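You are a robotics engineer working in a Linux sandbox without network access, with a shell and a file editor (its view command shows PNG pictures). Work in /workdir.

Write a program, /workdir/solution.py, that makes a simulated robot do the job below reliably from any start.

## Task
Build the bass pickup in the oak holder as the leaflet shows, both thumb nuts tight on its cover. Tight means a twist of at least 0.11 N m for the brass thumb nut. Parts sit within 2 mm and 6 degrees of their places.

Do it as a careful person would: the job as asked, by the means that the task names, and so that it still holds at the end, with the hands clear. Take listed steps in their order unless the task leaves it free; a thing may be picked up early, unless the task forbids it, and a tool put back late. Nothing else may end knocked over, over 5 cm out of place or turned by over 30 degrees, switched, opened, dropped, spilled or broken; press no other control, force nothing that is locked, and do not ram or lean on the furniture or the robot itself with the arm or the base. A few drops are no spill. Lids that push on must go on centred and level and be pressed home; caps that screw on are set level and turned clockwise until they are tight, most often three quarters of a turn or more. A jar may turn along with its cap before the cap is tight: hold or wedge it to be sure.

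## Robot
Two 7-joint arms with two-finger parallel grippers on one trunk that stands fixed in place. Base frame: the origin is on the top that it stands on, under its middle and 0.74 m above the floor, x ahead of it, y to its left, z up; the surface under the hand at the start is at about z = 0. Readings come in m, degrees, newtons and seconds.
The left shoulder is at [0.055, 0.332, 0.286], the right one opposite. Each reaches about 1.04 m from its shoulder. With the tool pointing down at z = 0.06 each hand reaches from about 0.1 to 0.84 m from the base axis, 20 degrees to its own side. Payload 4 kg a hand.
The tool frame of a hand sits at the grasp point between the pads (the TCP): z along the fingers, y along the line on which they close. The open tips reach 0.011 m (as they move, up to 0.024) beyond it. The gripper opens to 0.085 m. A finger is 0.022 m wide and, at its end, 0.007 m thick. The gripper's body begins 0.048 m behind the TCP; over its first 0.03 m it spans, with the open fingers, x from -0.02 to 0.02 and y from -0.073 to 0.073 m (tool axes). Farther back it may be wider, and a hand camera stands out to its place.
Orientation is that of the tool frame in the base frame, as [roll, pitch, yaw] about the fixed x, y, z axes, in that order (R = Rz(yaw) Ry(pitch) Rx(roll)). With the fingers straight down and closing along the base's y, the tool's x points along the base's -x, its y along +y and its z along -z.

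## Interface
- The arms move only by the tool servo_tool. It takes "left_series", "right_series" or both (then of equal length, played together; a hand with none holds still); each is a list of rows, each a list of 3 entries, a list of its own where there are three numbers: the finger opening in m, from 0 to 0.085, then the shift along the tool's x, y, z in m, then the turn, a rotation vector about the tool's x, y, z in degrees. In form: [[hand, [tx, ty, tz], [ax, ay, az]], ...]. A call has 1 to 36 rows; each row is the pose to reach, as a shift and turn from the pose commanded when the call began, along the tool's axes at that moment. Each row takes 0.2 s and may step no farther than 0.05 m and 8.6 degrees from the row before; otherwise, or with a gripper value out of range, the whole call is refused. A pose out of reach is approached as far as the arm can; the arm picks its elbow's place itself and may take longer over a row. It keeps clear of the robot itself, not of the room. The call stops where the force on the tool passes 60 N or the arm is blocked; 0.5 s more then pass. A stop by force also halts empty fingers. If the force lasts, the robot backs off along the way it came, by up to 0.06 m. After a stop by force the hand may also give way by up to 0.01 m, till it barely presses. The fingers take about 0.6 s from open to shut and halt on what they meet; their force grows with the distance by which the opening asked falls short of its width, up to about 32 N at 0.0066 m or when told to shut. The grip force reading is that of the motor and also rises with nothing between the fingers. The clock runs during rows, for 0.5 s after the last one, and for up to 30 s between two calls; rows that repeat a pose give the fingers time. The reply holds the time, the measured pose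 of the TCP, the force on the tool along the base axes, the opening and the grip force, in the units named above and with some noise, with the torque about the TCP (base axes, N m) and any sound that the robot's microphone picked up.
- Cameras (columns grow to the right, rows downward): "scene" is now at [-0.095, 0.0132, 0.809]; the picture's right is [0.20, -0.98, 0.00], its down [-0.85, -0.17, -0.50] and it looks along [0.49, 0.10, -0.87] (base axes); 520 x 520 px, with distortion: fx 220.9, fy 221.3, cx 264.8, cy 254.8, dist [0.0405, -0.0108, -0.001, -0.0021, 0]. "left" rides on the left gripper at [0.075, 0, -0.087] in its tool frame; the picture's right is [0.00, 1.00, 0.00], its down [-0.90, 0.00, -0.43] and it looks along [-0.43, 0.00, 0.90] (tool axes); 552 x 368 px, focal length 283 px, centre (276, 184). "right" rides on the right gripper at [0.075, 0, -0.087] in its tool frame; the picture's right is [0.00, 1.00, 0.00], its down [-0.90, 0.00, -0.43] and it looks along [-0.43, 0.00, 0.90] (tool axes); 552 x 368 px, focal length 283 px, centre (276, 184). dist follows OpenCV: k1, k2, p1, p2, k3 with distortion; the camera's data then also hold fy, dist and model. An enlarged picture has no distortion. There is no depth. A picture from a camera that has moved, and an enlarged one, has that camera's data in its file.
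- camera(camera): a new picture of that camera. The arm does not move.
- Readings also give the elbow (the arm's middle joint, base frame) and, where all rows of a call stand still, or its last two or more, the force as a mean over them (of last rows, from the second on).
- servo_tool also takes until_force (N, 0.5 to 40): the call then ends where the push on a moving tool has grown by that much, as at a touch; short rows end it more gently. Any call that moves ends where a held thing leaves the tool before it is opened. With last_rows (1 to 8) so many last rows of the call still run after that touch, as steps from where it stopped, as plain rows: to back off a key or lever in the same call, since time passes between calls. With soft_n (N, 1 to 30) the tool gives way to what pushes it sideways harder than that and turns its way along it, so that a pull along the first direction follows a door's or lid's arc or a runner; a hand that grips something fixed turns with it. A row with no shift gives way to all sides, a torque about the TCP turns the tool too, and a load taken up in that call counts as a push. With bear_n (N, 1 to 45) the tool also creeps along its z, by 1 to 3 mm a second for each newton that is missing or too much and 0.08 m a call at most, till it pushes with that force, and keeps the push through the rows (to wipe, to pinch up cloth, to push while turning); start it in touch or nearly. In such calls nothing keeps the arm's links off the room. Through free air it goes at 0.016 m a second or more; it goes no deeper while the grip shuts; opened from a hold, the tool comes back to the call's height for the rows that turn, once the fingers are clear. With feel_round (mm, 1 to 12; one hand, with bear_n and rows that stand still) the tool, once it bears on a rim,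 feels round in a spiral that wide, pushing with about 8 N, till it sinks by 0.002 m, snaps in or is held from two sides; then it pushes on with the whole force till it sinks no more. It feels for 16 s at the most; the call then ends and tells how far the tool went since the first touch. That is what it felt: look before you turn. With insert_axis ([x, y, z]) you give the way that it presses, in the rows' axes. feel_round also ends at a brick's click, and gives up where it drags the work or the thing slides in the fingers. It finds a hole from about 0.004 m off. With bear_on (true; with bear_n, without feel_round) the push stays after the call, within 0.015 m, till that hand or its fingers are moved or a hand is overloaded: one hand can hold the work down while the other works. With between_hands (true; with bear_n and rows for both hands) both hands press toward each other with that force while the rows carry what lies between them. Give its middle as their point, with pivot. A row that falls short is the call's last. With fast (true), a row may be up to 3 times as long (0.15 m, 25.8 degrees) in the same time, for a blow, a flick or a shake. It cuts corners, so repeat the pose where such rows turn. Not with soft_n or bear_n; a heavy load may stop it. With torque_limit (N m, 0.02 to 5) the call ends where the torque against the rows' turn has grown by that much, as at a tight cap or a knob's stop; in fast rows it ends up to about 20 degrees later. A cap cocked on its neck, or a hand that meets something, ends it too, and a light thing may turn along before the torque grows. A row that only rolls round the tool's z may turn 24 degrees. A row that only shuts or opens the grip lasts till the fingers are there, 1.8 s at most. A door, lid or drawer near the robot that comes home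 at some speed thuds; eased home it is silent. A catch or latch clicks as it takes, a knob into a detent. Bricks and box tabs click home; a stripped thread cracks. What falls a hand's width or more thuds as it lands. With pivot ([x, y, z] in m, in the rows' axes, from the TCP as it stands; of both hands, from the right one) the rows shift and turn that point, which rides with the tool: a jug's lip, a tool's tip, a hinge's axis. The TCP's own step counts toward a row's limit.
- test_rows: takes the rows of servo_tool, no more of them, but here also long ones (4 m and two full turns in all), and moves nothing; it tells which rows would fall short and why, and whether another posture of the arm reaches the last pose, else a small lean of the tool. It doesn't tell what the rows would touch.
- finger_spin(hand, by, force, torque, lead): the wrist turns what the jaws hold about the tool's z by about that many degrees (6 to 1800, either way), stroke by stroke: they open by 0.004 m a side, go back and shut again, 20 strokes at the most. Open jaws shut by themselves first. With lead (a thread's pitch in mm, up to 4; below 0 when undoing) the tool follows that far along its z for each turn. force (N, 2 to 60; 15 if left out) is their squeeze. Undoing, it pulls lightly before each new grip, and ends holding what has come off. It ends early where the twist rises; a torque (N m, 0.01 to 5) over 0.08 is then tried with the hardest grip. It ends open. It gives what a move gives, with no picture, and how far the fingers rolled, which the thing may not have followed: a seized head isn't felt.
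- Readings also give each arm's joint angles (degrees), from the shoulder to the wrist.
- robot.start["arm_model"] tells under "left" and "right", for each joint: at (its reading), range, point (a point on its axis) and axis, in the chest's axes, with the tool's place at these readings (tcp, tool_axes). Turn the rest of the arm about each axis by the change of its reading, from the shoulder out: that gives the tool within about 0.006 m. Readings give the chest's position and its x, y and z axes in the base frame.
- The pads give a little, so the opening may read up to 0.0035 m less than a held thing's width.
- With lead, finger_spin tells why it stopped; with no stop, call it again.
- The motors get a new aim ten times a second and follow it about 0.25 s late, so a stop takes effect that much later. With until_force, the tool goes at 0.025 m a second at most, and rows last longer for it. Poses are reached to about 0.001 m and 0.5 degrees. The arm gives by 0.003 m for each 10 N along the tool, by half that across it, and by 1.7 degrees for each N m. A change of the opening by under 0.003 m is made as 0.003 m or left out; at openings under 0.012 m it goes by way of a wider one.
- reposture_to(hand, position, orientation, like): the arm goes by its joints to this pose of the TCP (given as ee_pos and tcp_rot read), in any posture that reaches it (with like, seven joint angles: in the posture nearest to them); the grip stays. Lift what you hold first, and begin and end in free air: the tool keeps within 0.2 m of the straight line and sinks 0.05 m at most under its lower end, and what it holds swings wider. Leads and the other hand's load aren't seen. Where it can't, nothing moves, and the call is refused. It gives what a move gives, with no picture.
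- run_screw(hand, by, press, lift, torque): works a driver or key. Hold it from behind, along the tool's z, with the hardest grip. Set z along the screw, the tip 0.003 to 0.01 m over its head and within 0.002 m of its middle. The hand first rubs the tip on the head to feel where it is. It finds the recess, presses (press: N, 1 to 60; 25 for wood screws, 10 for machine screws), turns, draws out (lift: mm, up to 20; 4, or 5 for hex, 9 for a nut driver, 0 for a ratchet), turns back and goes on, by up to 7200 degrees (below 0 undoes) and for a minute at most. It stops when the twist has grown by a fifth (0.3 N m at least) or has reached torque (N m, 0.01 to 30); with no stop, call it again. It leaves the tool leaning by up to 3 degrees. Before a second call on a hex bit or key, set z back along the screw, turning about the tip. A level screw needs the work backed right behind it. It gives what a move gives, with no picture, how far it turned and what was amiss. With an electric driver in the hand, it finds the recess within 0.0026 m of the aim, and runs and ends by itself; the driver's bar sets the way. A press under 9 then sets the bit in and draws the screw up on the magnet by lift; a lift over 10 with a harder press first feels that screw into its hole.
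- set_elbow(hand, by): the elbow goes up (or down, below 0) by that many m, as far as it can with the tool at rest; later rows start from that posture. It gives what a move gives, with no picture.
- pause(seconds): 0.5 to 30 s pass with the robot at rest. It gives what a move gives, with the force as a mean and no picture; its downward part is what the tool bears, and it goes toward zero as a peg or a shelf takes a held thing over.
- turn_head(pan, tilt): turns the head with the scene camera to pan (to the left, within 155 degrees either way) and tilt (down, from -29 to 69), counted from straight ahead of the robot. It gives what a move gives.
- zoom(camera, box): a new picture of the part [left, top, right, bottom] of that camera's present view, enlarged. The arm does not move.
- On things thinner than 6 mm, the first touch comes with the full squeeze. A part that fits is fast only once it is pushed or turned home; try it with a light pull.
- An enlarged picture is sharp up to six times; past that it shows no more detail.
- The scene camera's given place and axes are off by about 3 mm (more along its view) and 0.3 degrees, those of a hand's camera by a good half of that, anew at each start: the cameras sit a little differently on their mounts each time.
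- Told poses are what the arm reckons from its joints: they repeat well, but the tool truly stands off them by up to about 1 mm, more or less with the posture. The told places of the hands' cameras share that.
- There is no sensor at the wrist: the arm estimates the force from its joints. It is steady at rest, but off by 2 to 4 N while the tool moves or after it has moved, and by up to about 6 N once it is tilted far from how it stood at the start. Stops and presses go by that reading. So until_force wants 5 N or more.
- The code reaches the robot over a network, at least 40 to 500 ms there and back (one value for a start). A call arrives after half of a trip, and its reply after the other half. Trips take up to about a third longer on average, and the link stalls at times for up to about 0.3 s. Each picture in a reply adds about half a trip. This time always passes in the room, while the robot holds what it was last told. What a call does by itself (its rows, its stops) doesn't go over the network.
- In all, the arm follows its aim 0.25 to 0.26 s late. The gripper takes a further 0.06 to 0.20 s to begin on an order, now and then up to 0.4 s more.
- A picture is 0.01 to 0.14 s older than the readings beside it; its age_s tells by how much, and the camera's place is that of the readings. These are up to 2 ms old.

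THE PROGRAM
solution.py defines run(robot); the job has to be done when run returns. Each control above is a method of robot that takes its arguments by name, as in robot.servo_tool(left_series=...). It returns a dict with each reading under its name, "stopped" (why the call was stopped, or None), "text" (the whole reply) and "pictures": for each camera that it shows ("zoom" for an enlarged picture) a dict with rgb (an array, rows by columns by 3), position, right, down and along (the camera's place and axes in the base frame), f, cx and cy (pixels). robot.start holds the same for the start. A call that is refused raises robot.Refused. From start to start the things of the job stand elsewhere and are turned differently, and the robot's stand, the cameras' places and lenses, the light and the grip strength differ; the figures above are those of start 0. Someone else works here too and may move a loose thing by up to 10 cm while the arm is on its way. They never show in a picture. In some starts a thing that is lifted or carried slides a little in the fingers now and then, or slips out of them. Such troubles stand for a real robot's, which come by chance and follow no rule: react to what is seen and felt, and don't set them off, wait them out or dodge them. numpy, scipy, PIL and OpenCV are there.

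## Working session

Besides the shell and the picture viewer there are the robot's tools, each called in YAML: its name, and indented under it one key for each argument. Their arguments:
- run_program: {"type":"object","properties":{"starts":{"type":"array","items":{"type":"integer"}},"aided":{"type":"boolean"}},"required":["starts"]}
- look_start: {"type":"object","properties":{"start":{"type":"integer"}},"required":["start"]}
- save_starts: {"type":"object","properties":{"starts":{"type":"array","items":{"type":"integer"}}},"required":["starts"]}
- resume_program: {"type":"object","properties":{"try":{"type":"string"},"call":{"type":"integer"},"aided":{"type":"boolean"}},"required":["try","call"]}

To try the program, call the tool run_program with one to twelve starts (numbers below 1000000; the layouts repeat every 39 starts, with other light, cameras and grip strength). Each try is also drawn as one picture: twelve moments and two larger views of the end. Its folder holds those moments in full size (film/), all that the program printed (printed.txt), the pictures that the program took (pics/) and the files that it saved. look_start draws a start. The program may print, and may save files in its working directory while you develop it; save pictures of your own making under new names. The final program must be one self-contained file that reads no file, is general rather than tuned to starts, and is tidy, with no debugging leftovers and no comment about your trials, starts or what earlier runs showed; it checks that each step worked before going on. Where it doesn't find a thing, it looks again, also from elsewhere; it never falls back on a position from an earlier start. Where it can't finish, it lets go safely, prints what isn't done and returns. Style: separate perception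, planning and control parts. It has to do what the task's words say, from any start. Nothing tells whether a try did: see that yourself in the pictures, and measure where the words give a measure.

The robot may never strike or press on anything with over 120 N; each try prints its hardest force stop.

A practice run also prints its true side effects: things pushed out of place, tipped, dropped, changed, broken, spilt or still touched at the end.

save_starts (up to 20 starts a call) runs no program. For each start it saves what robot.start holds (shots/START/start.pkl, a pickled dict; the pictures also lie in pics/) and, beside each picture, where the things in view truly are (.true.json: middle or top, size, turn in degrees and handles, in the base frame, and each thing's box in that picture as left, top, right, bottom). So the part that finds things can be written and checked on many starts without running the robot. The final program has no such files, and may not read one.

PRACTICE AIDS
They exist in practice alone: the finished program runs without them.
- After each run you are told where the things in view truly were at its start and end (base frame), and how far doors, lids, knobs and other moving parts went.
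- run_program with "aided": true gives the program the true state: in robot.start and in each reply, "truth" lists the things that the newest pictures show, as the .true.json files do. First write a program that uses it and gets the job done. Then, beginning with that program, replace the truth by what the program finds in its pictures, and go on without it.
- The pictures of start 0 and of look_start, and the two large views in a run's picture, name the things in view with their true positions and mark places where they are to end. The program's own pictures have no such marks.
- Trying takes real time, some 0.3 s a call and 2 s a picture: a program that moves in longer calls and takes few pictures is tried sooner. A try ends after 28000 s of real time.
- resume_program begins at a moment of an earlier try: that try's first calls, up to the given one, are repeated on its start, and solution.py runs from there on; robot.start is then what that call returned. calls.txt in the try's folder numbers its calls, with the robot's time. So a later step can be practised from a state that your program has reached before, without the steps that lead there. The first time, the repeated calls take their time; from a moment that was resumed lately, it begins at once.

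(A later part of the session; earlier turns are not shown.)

```bash
cd /workdir; ls; ls src dev runs | head -150; wc src/*.py
```

```text
__pycache__
dev
pics
runs
shots
solution.py
src
start0
dev:
base.py
build.sh
calls.py
drops.py
ed.py
evalfind.py
exp.py
gleamfeat.py
gleamset.py
gleamshow.py
hops.py
insp.py
insp2.py
kin.py
layouts.pkl
layouts.py
lg.sh
lib.py
load.py
lying.py
lyset.pkl
lyset.py
lyshow.py
map.py
meas.py
near.py
polebad.py
poleev.py
polefeat.py
poleset.py
reachmap.py
rec.py
refine.py
refine0.py
regev.py
regsum.py
resume.py
seemiss.py
seen.py
sheet.py
show.py
slips.py
spins.py
src_021
stats.py
stops.py
survey0.py
t1.py
t2.py
t_survey.py
trace.py
why.py
x1.py
x2.py

runs:
003_start0
004_start0
005_start0
006_start0
007_start0
008_start0
009_start0
009_start1
009_start2
009_start3
010_start1
010_start2
011_start0
011_start16
011_start2
011_start27
011_start4
011_start5
012_start1
012_start10
012_start11
012_start12
012_start13
012_start14
012_start15
012_start3
012_start6
012_start7
012_start8
012_start9
013_start0
013_start19
013_start20
013_start25
013_start27
013_start6
014_start0
014_start1
014_start3
014_start4
015_start0
015_start1
015_start3
015_start4
015_start5
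015_start7
016_start4
017_start1
017_start10
017_start11
017_start12
017_start13
017_start14
017_start15
017_start2
017_start3
017_start6
017_start8
017_start9
018_start0
018_start10
018_start12
018_start17
018_start18
018_start19
018_start2
018_start20
018_start24
018_start29
018_start32
018_start6
019_start10
020_start17
021_start0
021_start1
021_start12
021_start17
021_start18
021_start19
021_start2
021_start20
021_start27
021_start29
021_start4
021_start7
022_start11
022_start12
022_start13
022_start17
022_start18
022_start2
022_start20
022_start3
   187    841   6364 src/10_geometry.py
   204   1414   9849 src/20_drawings.py
   229   1727  13550 src/30_perception.py
   398   2686  21060 src/31_finding.py
   271   1836  14253 src/40_kinematics.py
   391   3110  24030 src/41_planner.py
   123    657   6084 src/50_control.py
   398   1920  18101 src/60_job.py
  2201  14191 113291 total
```

```bash
cd /workdir; cat src/10_geometry.py src/20_drawings.py
```

```text
"""Builds the bass pickup in its oak holder, in the order of the leaflet.

Lengths are millimetres and angles degrees; metres appear only where the robot is spoken to.
Poses are 4 x 4 matrices. The file has these parts:

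    geometry and drawings   shapes of the parts, the hand and the bench
    perception              finding things in pictures and measuring their poses
    planning                kinematics, clearance, routes and grasps
    control                 calls to the robot
    the job                 the steps of the leaflet, each with its checks
"""
import contextlib
import itertools
import random
from collections import Counter
from dataclasses import dataclass, replace
from functools import cached_property

import cv2
import numpy as np
from scipy import ndimage
from scipy.spatial.transform import Rotation

# ======================================================================================
# Geometry
# ======================================================================================


def shift(x=0.0, y=0.0, z=0.0):
    pose = np.eye(4)
    pose[:3, 3] = x, y, z
    return pose


def turn(x=0.0, y=0.0, z=0.0):
    """The pose that is turned by a rotation vector."""
    pose = np.eye(4)
    pose[:3, :3] = cv2.Rodrigues(np.radians([x, y, z]))[0]
    return pose


def twisted(twist):
    """The pose for three shifts and three turns."""
    return shift(*twist[:3]) @ turn(*twist[3:])


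def inverse(pose):
    return np.linalg.inv(pose)


def apply(pose, points):
    return np.asarray(points, float) @ pose[:3, :3].T + pose[:3, 3]


def rotation_vector(pose):
    return Rotation.from_matrix(pose[..., :3, :3]).as_rotvec(degrees=True)


def heading(pose):
    """The direction of the pose's x axis, seen from above."""
    return np.degrees(np.arctan2(pose[1, 0], pose[0, 0]))


def levelled(pose):
    """The pose on the bench that has the same place and heading."""
    return shift(*pose[:2, 3]) @ turn(z=heading(pose))


def apart(a, b):
    """The level distance between two poses."""
    return np.hypot(*(a[:2, 3] - b[:2, 3]))


def raised(pose, height):
    return shift(z=height) @ pose


def angle_between(a, b):
    return norm(rotation_vector(inverse(a) @ b))


def norm(vectors):
    return np.linalg.norm(vectors, axis=-1)


def unit(vectors):
    return vectors / np.maximum(norm(vectors), 1e-9)[..., None]


def wrap(angle, period=360.0):
    return (angle + period / 2) % period - period / 2


def middles(count):
    """The middles of so many equal parts of the span from 0 to 1."""
    return (np.arange(count) + 0.5) / max(count, 1)


def grid(xs=(0,), ys=(0,), zs=(0,)):
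    return np.stack(np.meshgrid(xs, ys, zs, indexing='ij'), -1).reshape(-1, 3).astype(float)


def about(reach, step):
    """Values from -reach to reach, with zero among them."""
    return step * np.arange(-(reach // step), reach // step + 1)


@dataclass
class Solid:
    """A block whose upright edges are rounded; rounded all the way it is a cylinder."""
    pose: np.ndarray
    half: np.ndarray
    radius: float = 0.0

    def moved(self, pose):
        return Solid(pose @ self.pose, self.half, self.radius)

    def corners(self):
        return apply(self.pose, self.half * list(itertools.product((-1, 1), repeat=3)))

    def bends(self):
        """The centres of the four rounded corners, as complex numbers."""
        x, y = self.half[:2] - self.radius
        return np.array([x + 1j * y, -x + 1j * y, -x - 1j * y, x - 1j * y])

    def placed(self, spots, heights, ways):
        """Edge samples (n, 2, 3), each a point and a direction, for every spot at every height."""
        edges = np.zeros((len(heights), len(spots), 2, 3))
        edges[:, :, 0, 0], edges[:, :, 0, 1], edges[:, :, 0, 2] = spots.real, spots.imag, np.c_[heights]
        edges[:, :, 1] = ways
        edges = edges.reshape(-1, 2, 3) @ self.pose[:3, :3].T
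        edges[:, 0] += self.pose[:3, 3]
        return edges

    def rims(self):
        """Samples of the outlines of the top and of the underside."""
        spots, ways, bends = [], [], self.bends()
        for k, (a, b) in enumerate(zip(bends, np.roll(bends, -1))):
            arc = 1j ** (k + middles(round(np.sqrt(3 * self.radius))))
            side = middles(round(abs(b - a) / 3))
            spots += [a + self.radius * arc, a + (b - a) * side + self.radius * 1j ** (k + 1)]
            ways += [1j * arc, np.full(len(side), 1j ** (k + 2))]
        ways = np.concatenate(ways)
        return self.placed(np.concatenate(spots), self.half[2] * np.array([-1, 1]), np.c_[ways.real, ways.imag, 0 * ways.real])

    def uprights(self, eye):
        """Samples of the upright edges, or of the outlines of the rounded corners as seen from the eye."""
        spots = self.bends()
        if self.radius:
            toward = complex(*((eye - self.pose[:3, 3]) @ self.pose[:3, :2])) - spots
            outward = np.outer((-1j, 1j), toward / abs(toward))
            spots = (spots + self.radius * outward)[np.angle(outward) // (np.pi / 2) % 4 == np.arange(4)]
        return self.placed(spots, self.half[2] * (2 * middles(int(self.half[2] / 1.2)) - 1), (0, 0, 1))


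def block(xs, ys, zs, radius=0.0):
    spans = np.array([xs, ys, zs], float)
    return Solid(shift(*spans.mean(1)), np.ptp(spans, axis=1) / 2, radius)


def slab(length, width, zs, radius=0.0):
    return block((-length / 2, length / 2), (-width / 2, width / 2), zs, radius)


def cylinder(x, y, zs, radius):
    return block((x - radius, x + radius), (y - radius, y + radius), zs, radius)


def distances(points, solids):
    """Signed distances from points (..., 3) to each of the solids, as (..., solids)."""
    poses = np.array([s.pose for s in solids], 'f4')
    radius = np.array([s.radius for s in solids], 'f4')
    half = np.array([s.half for s in solids], 'f4')
    points = np.asarray(points, 'f4')
    x, y, z = (abs(points @ poses[:, :3, i].T - (poses[:, :3, i] * poses[:, :3, 3]).sum(1)) - half[:, i]
               for i in range(3))

    def corner(a, b):
        return np.sqrt(np.maximum(a, 0) ** 2 + np.maximum(b, 0) ** 2) + np.minimum(np.maximum(a, b), 0)

    return corner(corner(x + radius, y + radius) - radius, z)


def between_poses(a, b, share):
    pose = a @ turn(*rotation_vector(inverse(a) @ b) * share)
    pose[:3, 3] = a[:3, 3] + share * (b[:3, 3] - a[:3, 3])
    return pose
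# ======================================================================================
# Drawings: the hand, the parts and the bench
# ======================================================================================

WIDE_OPEN = 85.0
CAMERA_MOUNT = shift(75, 0, -87) @ turn(y=-25.5) @ turn(z=90)


def finger_reach(gap):
    """How far the fingertips stand beyond the tool point."""
    return float(np.interp(gap, [0, 15, 25, 40, 55, 70, 85], [24.1, 24.3, 23.8, 22.6, 19.9, 16.1, 10.8]))


def finger_pads(gap, thickness=7.0):
    tip = finger_reach(gap) - 0.3
    return [block((-10.9, 10.9), (side * gap / 2, side * (gap / 2 + thickness)), (tip - 37.2, tip)) for side in (-1, 1)]


def hand_balls(gap):
    """Balls (x, y, z, radius) that wrap the hand, in the tool frame."""
    tip, pad = finger_reach(gap), gap / 2
    finger = [(x, pad + y, tip, 0) for x in (-11, 11) for y in (0, 7)]
    finger += [(x, pad + 3.5, tip - 3.5, 3.5) for x in (-7, 0, 7)]
    finger += [(x, pad + 7, tip - back, 7) for x in (-5, 5) for back in (12, 22, 32)]
    finger += [(0, y, z, r) for y, z, r in np.linspace((pad + 14, tip - 44, 15), (max(50, pad + 14), -64, 20), 3)]
    body = [(0, y, -69, 21) for y in (-25, 0, 25)] + [(0, 0, z, 40) for z in (-105, -140, -180)]
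    body += [(80, 0, -98, 27), (48, 0, -105, 20), (-35, 0, -99, 24)] + [(57, y, -151, 21) for y in (-29, 0, 29)]
    return np.vstack([finger, np.multiply(finger, [1, -1, 1, 1]), body])


class Shape:
    """A rigid body made of solids and holes; x runs along it and z up from its underside.
    Its crispness tells how well its edges stand out in a picture."""

    def __init__(self, name, solids, holes=(), crispness=1.0):
        self.name, self.solids, self.holes, self.crispness = name, list(solids), list(holes), crispness
        corners = np.vstack([solid.corners() for solid in self.solids])
        self.length, self.width, self.height = np.ptp(corners, axis=0)
        self.round = abs(self.length - self.width) < 0.1
        rims = np.vstack([solid.rims() for solid in self.solids])
        self.rims = np.vstack([rims[self.creased(rims)]] + [hole.rims() for hole in self.holes])

    def creased(self, edges):
        """Which edges are neither buried nor flush with a face."""
        first = unit(np.cross(edges[:, 1], [0.02, 0.01, 1]))
        angles = np.radians(np.arange(22.5, 360, 45))[:, None, None]
        ring = edges[:, 0] + 0.4 * (np.cos(angles) * first + np.sin(angles) * np.cross(edges[:, 1], first))
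        return (distances(ring, self.solids).min(-1) < 0).sum(0) % 4 > 0

    def edges(self, eye):
        """Points and directions (n, 2, 3) of the rims, and of the outlines as seen from the eye."""
        return np.vstack([self.rims] + [solid.uprights(eye) for solid in self.solids])


@dataclass(eq=False)
class Thing:
    shape: Shape
    pose: np.ndarray
    support: float = 1.0  # the share of its edges that was found in the picture

    @property
    def solids(self):
        return [solid.moved(self.pose) for solid in self.shape.solids]

    @property
    def middle(self):
        return apply(self.pose, [0, 0, self.shape.height / 2])

    @property
    def bottom(self):
        return self.corners()[:, 2].min()

    @property
    def lean(self):
        """The angle between its z axis and the vertical."""
        return np.degrees(np.arccos(min(1, abs(self.pose[2, 2]))))

    @property
    def askew(self):
        """Whether it rests neither on its underside nor on its side."""
        return 3 < self.lean < 87

    @property
    def upside_down(self):
        return self.pose[2, 2] < -0.7

    @property
    def on_edge(self):
        """Whether it is a long thing that has rolled onto its side."""
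        return abs(self.pose[2, 1]) > abs(self.pose[2, 2]) and not self.shape.round

    @property
    def breadth(self):
        """Its size from side to side, as it lies or as it is held."""
        return self.shape.height if self.on_edge else self.shape.width

    def moved(self, pose):
        return Thing(self.shape, pose @ self.pose, self.support)

    def corners(self, margin=0.0):
        """The corners of the box round it, grown by a margin."""
        half = np.array([self.shape.length, self.shape.width, self.shape.height]) / 2
        return Solid(self.pose @ shift(z=half[2]), half + margin).corners()

    def outline(self):
        """Points along its rims."""
        return apply(self.pose, self.shape.rims[:, 0])

    def tipped(self, x=0.0, y=0.0, z=0.0):
        """Its pose after a turn about its middle."""
        return shift(*self.middle) @ turn(x, y, z) @ shift(*-self.middle) @ self.pose


def solids_of(things):
    return [solid for thing in things for solid in thing.solids]


def joined(things, frame):
    """One thing, with the given frame, made of several."""
    moves = [(thing.shape, inverse(frame) @ thing.pose) for thing in things]
    solids = [solid.moved(move) for shape, move in moves for solid in shape.solids]
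    holes = [hole.moved(move) for shape, move in moves for hole in shape.holes]
    return Thing(Shape('assembly', solids, holes, 0.7), frame)


SIDES = (-1, 1)
ROW, PIN, STUD = 12.0, 46.0, 64.0  # places of the coils' rows, their pins and the studs, from the middle
POLE_PLACES = (-36.0, -18.0, 0.0, 18.0, 36.0)

SCREWS = [cylinder(end * 100.5, 0, (3, 5.5), 5) for end in SIDES]
HOLDER = Shape('holder', [slab(178.4, 75, (0, 16)), slab(221, 23, (0, 3))] + SCREWS
               + [block((end * 74.7, end * 89.2), (-37.5, 37.5), (16, 20.8)) for end in SIDES]
               + [block((end * 52.6, end * 74.2), (side * 27, side * 37.5), (16, 20.8))
                  for end in SIDES for side in SIDES], crispness=0.6)
PLATE = Shape('base plate', [slab(147.6, 52, (0, 5)), slab(81, 7, (5, 7.2))]
              + [block((-40.5, 40.5), (side * 20.6, side * 22.7), (5, 7.2)) for side in SIDES]
              + [cylinder(end * PIN, side * ROW, (5, 23.5), 1.75) for end in SIDES for side in SIDES]
              + [cylinder(end * STUD, 0, (5, 37.5), 1.9) for end in SIDES])
MAGNET = Shape('magnet', [slab(86.8, 15, (0, 6.5))], crispness=0.8)
COIL = Shape('coil', [slab(102, 23, (0, 1.5), 6.5), slab(99, 20, (1.5, 12.5), 6), slab(102, 23, (12.5, 14), 6.5)],
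             [cylinder(x, 0, (0, 14), 4.85) for x in POLE_PLACES]
             + [cylinder(end * PIN, 0, (0, 14), 2.1) for end in SIDES])
POLE = Shape('pole', [cylinder(0, 0, (1, 18), 4.7), cylinder(0, 0, (0, 19), 3.9)], crispness=0.6)
COVER = Shape('cover', [slab(107.7, 52.3, (0, 24), 3.2), slab(144.5, 17.8, (0, 24), 8.5)],
              [cylinder(x, side * ROW, (22, 24), 5.35) for x in POLE_PLACES for side in SIDES]
              + [cylinder(end * STUD, 0, (0, 24), 2.25) for end in SIDES])
NUT = Shape('thumb nut', [cylinder(0, 0, (3, 12), 7.75), cylinder(0, 0, (0, 4), 6.3)], [cylinder(0, 0, (0, 12), 2.25)])
KIT = {PLATE: 1, COVER: 1, COIL: 2, MAGNET: 2, NUT: 2, POLE: 10}

POLE_BLOCK = Shape('pole block', [slab(152, 68, (0, 11))],
                   [cylinder(30 * k, side * 17, (0, 11), 5) for k in range(-2, 3) for side in SIDES])
LEAFLET_LEAN = shift(z=5.6) @ turn(x=-59)
LEAFLET = Shape('leaflet', [block((-210, 210), (-300, 0), (-1, 0)).moved(LEAFLET_LEAN)])
LEAFLET_STAND = block((-213, 213), (-304, 8), (-150, 3)).moved(LEAFLET_LEAN)

# The work place round the holder, x away from the robot and y to its left.
FAR = 3000.0
POLE_BLOCK_PLACE = shift(-75, 215) @ turn(z=90)
LEAFLET_PLACE = shift(186, 0) @ turn(z=90)
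WORK_AREA = block((-385, 350), (-385, 362), (-FAR, FAR))
WALLS = [block((-FAR, FAR), (362, FAR), (-FAR, FAR)), block((380, FAR), (-FAR, FAR), (-FAR, FAR))]
NEXT_PLACE = [block((-125, 400), (-FAR, -386), (0, 32)), block((-118, -12), (-FAR, -403), (0, 120)),
              block((-200, 400), (-FAR, -530), (0, 215)), block((160, 400), (-FAR, -420), (0, 295))]

# What stands round the robot, in its base frame.
POST_FOOT = [cylinder(0, 0, (0, 85), 52), block((0, 75), (-28, 28), (85, 108))]
POST_STEM = slab(60, 56, (0, 420)).moved(shift(z=60) @ turn(y=-18))
HEAD_POST = POST_FOOT + [block((-220, 22), (-28, 28), (0, 700)), block((-220, 0), (-70, 70), (700, 900))]
ARM_FEET = [cylinder(55, side * 332, (0, 300), 52) for side in SIDES]
ROOM = [block((-FAR, FAR), (-FAR, FAR), (1200, FAR)), block((-FAR, -650), (-FAR, FAR), (-FAR, FAR))]


def layer(top):
    return slab(2 * FAR, 2 * FAR, (-FAR, top))


@dataclass(eq=False)
class Seat:
    """A place in the pickup, given in the frame of the part that forms it."""
    name: str
    shape: Shape
    host: 'Seat'
    place: np.ndarray
    entry: float  # the height above its place at which the part first needs to be in line
    drop: float  # the height from which it may be let go
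    slack: float  # how far short of home it may seem to be when it comes to a stop
    pose: np.ndarray = None  # where the part was seen to sit, in the holder's frame


def leaflet_steps():
    """The seats in the order of the leaflet, after the holder's own. The holder's y points to the robot."""
    holder = Seat('holder', HOLDER, None, np.eye(4), 0, 0, 0, np.eye(4))
    plate = Seat('base plate', PLATE, holder, shift(z=16), 4.8, 0.5, 2.6)
    rows = {'far': -ROW, 'near': ROW}
    magnets = [Seat(f'{row} magnet', MAGNET, plate, shift(0, y, 5), 20, 1.0, 1.8) for row, y in rows.items()]
    coils = {row: Seat(f'{row} coil', COIL, plate, shift(0, y, 11.5), 12.5, 8.0, 3.0) for row, y in rows.items()}
    poles = [Seat(f'{row} pole {k + 1}', POLE, coil, shift(x), 14, 9.0, 1.5)
             for row, coil in coils.items() for k, x in enumerate(POLE_PLACES)]
    cover = Seat('cover', COVER, plate, shift(z=5), 33, 2.0, 2.5)
    nuts = [Seat(f'{end} thumb nut', NUT, plate, shift(x, 0, 29), 9, 4.5, 5.0)
            for end, x in (('right', -STUD), ('left', STUD))]
    return [holder, plate, *magnets, *coils.values(), *poles, cover, *nuts]
```

```bash
cd /workdir; cat src/30_perception.py
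```

```text
# ======================================================================================
# Perception: pictures, and the fitting of drawings to their edges
# ======================================================================================

SIGHT_STEPS = np.geomspace(0.8, 80, 12)  # distances from an edge at which its line of sight is tested
WINDOW, TEXEL = 15.0, 0.75  # half the width and the grain of the window in which a pole's shading is judged


def camera_pose(picture):
    pose = shift(*np.multiply(picture['position'], 1000))
    pose[:3, :3] = Rotation.from_matrix(np.transpose([picture[axis] for axis in ('right', 'down', 'along')])).as_matrix()
    return pose


def blurred(image, sigma):
    return cv2.GaussianBlur(image.astype('f4'), (0, 0), sigma)


def sample(image, uv):
    """The image at pixel places (rows, columns, 2); zero outside it."""
    return cv2.remap(image, (uv - 0.5).astype('f4'), None, cv2.INTER_LINEAR)


class View:
    """A picture without distortion, its camera, its edges and the mask of what may be used of it."""

    def __init__(self, picture, pose):
        self.pose, self.eye = pose, pose[:3, 3]
        self.focal, self.centre = picture['f'], np.array([picture['cx'], picture['cy']])
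        self.rgb = picture['rgb']
        light = blurred((self.rgb.astype('f4') / 255) ** 2.2, 1.0)  # in linear light, blur does not shift an edge
        smooth = np.dstack([light.mean(2), 1.8 * (light[..., 0] - light[..., 2])])
        dx, dy = cv2.Sobel(smooth, -1, 1, 0), cv2.Sobel(smooth, -1, 0, 1)
        # Edges as vectors at twice their angle, so that it does not matter which side is the darker one.
        self.tensor = blurred(np.dstack([(dx * dx - dy * dy).sum(2), 2 * (dx * dy).sum(2)]), 0.7)
        energy, glow = norm(self.tensor), blurred(smooth[..., 0] + 0.01, 3) ** 1.4
        self.grain = 5 * glow * np.percentile(energy / glow, 40) + 1e-9
        crest = np.maximum(energy - blurred(energy, 3), 0)  # leaves out the soft edges of shadows
        self.field = unit(self.tensor) * (crest / (energy + self.grain))[..., None]
        self.usable = np.pad(np.ones(np.subtract(self.rgb.shape[:2], 6), 'u1'), 3)

    @cached_property
    def tints(self):
        """Brightness, warmth and redness of each pixel, as logarithms of their ratios to the bench's."""
        red, green, blue = cv2.split(np.log(blurred(self.rgb, 1.2) + 10))
        tints = np.dstack([green, red - blue, red - green])
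        grey = tints[::3, ::3][(abs(red - blue - 0.07) + (green < np.median(green) - 0.5))[::3, ::3] < 0.2]
        return tints - np.median(grey, 0) if len(grey) else tints

    def project(self, points):
        local = (points - self.eye) @ self.pose[:3, :3]
        return self.centre + self.focal * local[..., :2] / np.maximum(local[..., 2:], 1)

    def rays(self, uv):
        return unit(np.insert((uv - self.centre) / self.focal, 2, 1, axis=-1) @ self.pose[:3, :3].T)

    def on_level(self, uv, z):
        """Where the rays through these pixels reach a height."""
        rays = self.rays(uv)
        return self.eye + rays * (z - self.eye[2]) / np.minimum(rays[..., 2:], -0.05)

    def scale(self, point):
        """Pixels to the millimetre near a point."""
        return self.focal / max((point - self.eye) @ self.pose[:3, 2], 30)

    def bench_scale(self):
        return self.scale(self.on_level(np.array(self.usable.shape[::-1]) / 2, 10))

    def shows(self, points):
        return sample(self.usable, self.project(points)[None])[0] > 0 if len(points) else np.zeros(0, bool)

    def mask_balls(self, centres, radii):
        rows, columns = self.usable.shape
        rays = self.rays(np.stack(np.meshgrid(np.arange(2, columns, 4), np.arange(2, rows, 4)), -1))
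        tangents = ((centres - self.eye) ** 2).sum(1) - radii ** 2
        outside = tangents > 400
        free = (rays @ (centres[outside] - self.eye).T < np.sqrt(tangents[outside])).all(-1)
        self.usable &= cv2.resize(free.astype('u1'), (columns, rows))

    def beside(self, solids):
        """The mask of the pixels that these solids leave free."""
        free = np.ones_like(self.usable)
        for solid in solids:
            outline = cv2.convexHull(self.project(solid.corners()).clip(-2e4, 2e4).astype('i4'))
            cv2.fillConvexPoly(free, outline, 0)
            cv2.polylines(free, [outline], True, 0, 5)
        return free

    def mask_edges(self, thing, blockers=()):
        """Leaves out the edges that this thing accounts for, but not those of others that lie across it."""
        edges = self.edges(thing.shape, thing.pose, blockers)
        if len(edges):
            reach = 1 + 0.5 * self.scale(thing.middle)
            edges = edges[self.crossings(*self.trace(thing.pose, edges), reach)[1].max(1) > 0.5]
        ends = self.project(apply(thing.pose, edges[:, :1] + np.array([[-1.7], [1.7]]) * edges[:, 1:]))
        cv2.polylines(self.usable, list(ends.astype('i4')), False, 0, int(3 + self.scale(thing.middle)))

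    def edges(self, shape, pose, blockers=()):
        """The edge samples of a shape, in its own frame, that are neither hidden nor seen end on."""
        back = inverse(pose)
        eye = apply(back, self.eye)
        edges = shape.edges(eye)
        sight = unit(eye - edges[:, 0])
        path = edges[:, 0] + SIGHT_STEPS[:, None, None] * sight
        clear = distances(path, shape.solids + [solid.moved(back) for solid in blockers]).min((0, 2)) > -0.15
        return edges[clear & (abs((sight * edges[:, 1]).sum(1)) < 0.95)]

    def trace(self, pose, edges):
        """Pixels of edge samples, their normals in the picture, and these at twice the angle."""
        uv = self.project(apply(pose, edges[:, 0]))
        x, y = unit(self.project(apply(pose, edges[:, 0] + 0.1 * edges[:, 1])) - uv).T
        return uv, np.c_[y, -x], np.c_[y * y - x * x, -2 * x * y]

    def crossings(self, uv, normals, doubled, reach):
        """Offsets and strengths of the picture's edges that run alongside the samples."""
        steps = about(reach + 1.5, 0.75)
        places = uv[:, None] + steps[:, None] * normals[:, None]
        tensor = sample(self.tensor, places)
        along = np.maximum((tensor * doubled[:, None]).sum(-1), 0)
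        before, at, after = (np.sqrt(along[:, k:len(steps) - 2 + k]) for k in range(3))
        offsets = steps[1:-1] + 0.375 * (before - after) / np.minimum(before - 2 * at + after, -1e-9)
        peak = (at > before) & (at >= after) & (sample(self.usable, places[:, 1:-1]) > 0)
        return np.where(peak, offsets, 0), peak * (along / (norm(tensor) + sample(self.grain, uv[:, None]) + 1e-9))[:, 1:-1]


def scan(view, shape, poses, shifts, step, blockers=()):
    """Tries each pose at each shift, a step apart, and gives the one that best suits the picture's edges."""
    blur = max(0.7, 0.45 * step * view.scale(poses[0][:3, 3]))
    span = view.project(Thing(shape, poses[0]).middle + shifts)
    margin = 0.7 * (shape.length + shape.height) * view.scale(poses[0][:3, 3]) + 3 * blur
    (left, top), (right, bottom) = np.clip([span.min(0) - margin, span.max(0) + margin], 0, None).astype(int)
    window = np.s_[top:bottom, left:right]
    if not view.usable[window].any():
        return poses[len(poses) // 2]
    field = blurred(view.field[window] * view.usable[window][..., None], blur)
    scores = np.zeros((len(poses), len(shifts)))
    for score, pose in zip(scores, poses):
        edges = view.edges(shape, pose, blockers)
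        edges = edges[(middles(min(len(edges), 90)) * len(edges)).astype(int)]
        if len(edges):
            doubled = view.trace(pose, edges)[2]
            places = view.project(apply(pose, edges[:, 0]) + shifts[:, None]) - (left, top)
            weights = (((1 + doubled @ doubled.T) / 2) ** 4).sum(1) ** -0.6  # edges in a rare direction count more
            score[:] = np.einsum('ijk,jk,j->i', sample(field, places), doubled, weights) / weights.sum()
    which, where = np.unravel_index(scores.argmax(), scores.shape)
    return shift(*shifts[where]) @ poses[which]


def all_round(matches, doubled):
    """The mean match of some edges, marked down if those that run in one direction match badly."""
    angles = np.radians(np.arange(0, 360, 45))
    alike = ((1 + doubled @ [np.cos(angles), np.sin(angles)]) / 2) ** 4
    worst = ((matches @ alike + 0.5 * matches.mean()) / (alike.sum(0) + 0.5)).min()
    return np.sqrt(worst * matches.mean())


def fit(view, shape, pose, spread, reach, blockers=(), least=0.6):
    """The thing moved onto the picture's edges that lie within reach. The spread tells how far it may be
    off, as shifts along and turns about its own axes; its support suffers if under the least share of it shows."""
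    scale = view.scale(pose[:3, 3])
    fine, noise = max(0.7, 0.2 * scale), max(1.0, 0.3 * scale)
    prior = np.diag(1 / np.maximum(spread, 1e-3) ** 2)
    twist, unhidden = np.zeros(6), view.edges(shape, pose, blockers)
    for wide in np.geomspace(max(reach * scale, 3 * fine), 3 * fine, 3):
        now = pose @ twisted(twist)
        edges = unhidden[view.shows(apply(now, unhidden[:, 0]))]
        if len(edges) < 12:
            return Thing(shape, pose, 0.0)
        uv, normals, doubled = view.trace(now, edges)
        offsets, strengths = view.crossings(uv, normals, doubled, wide)
        slopes = np.transpose([((view.project(apply(pose @ twisted(twist + nudge), edges[:, 0])) - uv) * normals).sum(1)
                               for nudge in 0.1 * np.eye(6)]) / 0.1
        step = np.zeros(6)
        for width in np.geomspace(wide / 2, max(wide / 5, fine), 5):
            match = strengths * np.exp(-0.5 * ((offsets - (slopes @ step)[:, None]) / width) ** 2)
            weights = match / (match.sum(1, keepdims=True) + 0.3) / noise ** 2
            step = np.linalg.solve(slopes.T * weights.sum(1) @ slopes + prior,
                                   slopes.T @ (weights * offsets).sum(1) - prior @ twist)
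        twist += step
    shown = min(1, len(edges) / (least * len(unhidden)))
    return Thing(shape, pose @ twisted(twist), shown * all_round(match.max(1), doubled) / shape.crispness)



def shadings(axis, blur):
    """Patterns of brightness in a window round a pole, whose axis has its z along the line of sight: the window's
    weights, orthonormal patterns of the surroundings and of the pole, and bands along the thirds of its side."""
    axis = axis * (1 if axis[2] < 0 else -1)
    spots = (about(WINDOW, TEXEL) + 1j * about(WINDOW, TEXEL)[:, None]) * np.exp(-1j * np.arctan2(axis[1], axis[0]))
    along, across = spots.real, spots.imag
    radius, half = POLE.width / 2, (POLE.height / 2 - 0.3) * np.hypot(*axis[:2])
    bulge = -axis[2] * np.sqrt(np.maximum(radius ** 2 - across ** 2, 0))
    body = np.clip(0.5 + np.array([radius - abs(across), half + bulge - abs(along)]) / TEXEL, 0, 1).prod(0)
    end = body * np.clip(0.5 + (along - half + bulge) / TEXEL, 0, 1)
    stripes = [np.maximum(0, 1 - abs(across - middle) / 1.2) for middle in np.linspace(-6.6, 6.6, 12)]
    ground = [shade * slope for shade in (1, blurred(body, 3.5 / TEXEL)) for slope in (1 + 0 * along, along, across)]
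    own = [(body - end) * pattern for pattern in stripes[2:-2] + [along]] + [end, end * along]
    patterns = np.dstack(ground + [blurred(np.dstack(stripes[2:-2] + own), blur / TEXEL)])
    roots = np.sqrt(np.clip(3 - ndimage.distance_transform_edt(body < 0.5) * TEXEL / 2, 0, 1)).reshape(-1, 1)
    basis = roots * np.linalg.qr(roots * patterns.reshape(len(roots), -1))[0]
    thirds = [abs(along - axis[2] * 0.8 * radius - k * 0.55 * half) < 0.2 * half + 0.8 for k in (-1, 0, 1)]
    bands = np.transpose([(third * stripe).ravel() for third in thirds for stripe in stripes])
    return [part.astype('f4') for part in (roots[:, 0] ** 2, *np.hsplit(basis, [-len(own)]), bands / bands.sum(0))]


def gleam(view, pole, reach, turns):
    """Measures a pole on its side, whose outline is faint, by its shading: a light ridge from end to end.
    Its support is the share of the contrast round it that this explains."""
    ray = unit(pole.middle - view.eye)
    right = unit(np.cross(view.pose[:3, 1], ray))
    frame = np.array([right, np.cross(ray, right), ray])
    steps, size = about(WINDOW + reach, TEXEL), len(about(WINDOW, TEXEL))
    patch = sample(view.tints[..., 0], view.project(pole.middle + np.dstack(np.meshgrid(steps, steps)) @ frame[:2]))
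    windows = np.lib.stride_tricks.sliding_window_view((patch - np.median(patch)).clip(-0.45, 0.8), (size, size))
    count, windows = len(windows), windows.reshape(-1, size * size)
    squares, supports = windows ** 2 + 0.025 ** 2, []
    for angle in turns:
        weights, ground, own, bands = shadings(frame @ pole.tipped(z=angle)[:3, 2], max(0.65, 1.4 / view.scale(pole.middle)))
        left, middle, right = np.split((windows @ bands).reshape(-1, 3, 12), [3, 9], 2)
        ridge = (middle.max(2) - np.maximum(left.min(2), right.min(2))).min(1)
        contrast = norm(windows @ own) + 1e-6
        share = contrast ** 2 / (squares @ weights - norm(windows @ ground) ** 2)
        supports.append(share * np.clip(0.4 * ridge * np.sqrt(weights.sum()) / contrast, 0, 1))
    which, row, column = np.unravel_index(np.argmax(supports), (len(turns), count, count))
    middle = pole.middle + TEXEL * (np.array([column, row]) - count // 2) @ frame[:2]
    pose = shift(*view.on_level(view.project(middle), pole.middle[2]) - pole.middle) @ pole.tipped(z=turns[which])
    return Thing(POLE, pose, np.max(supports) * view.shows(middle[None])[0])
```

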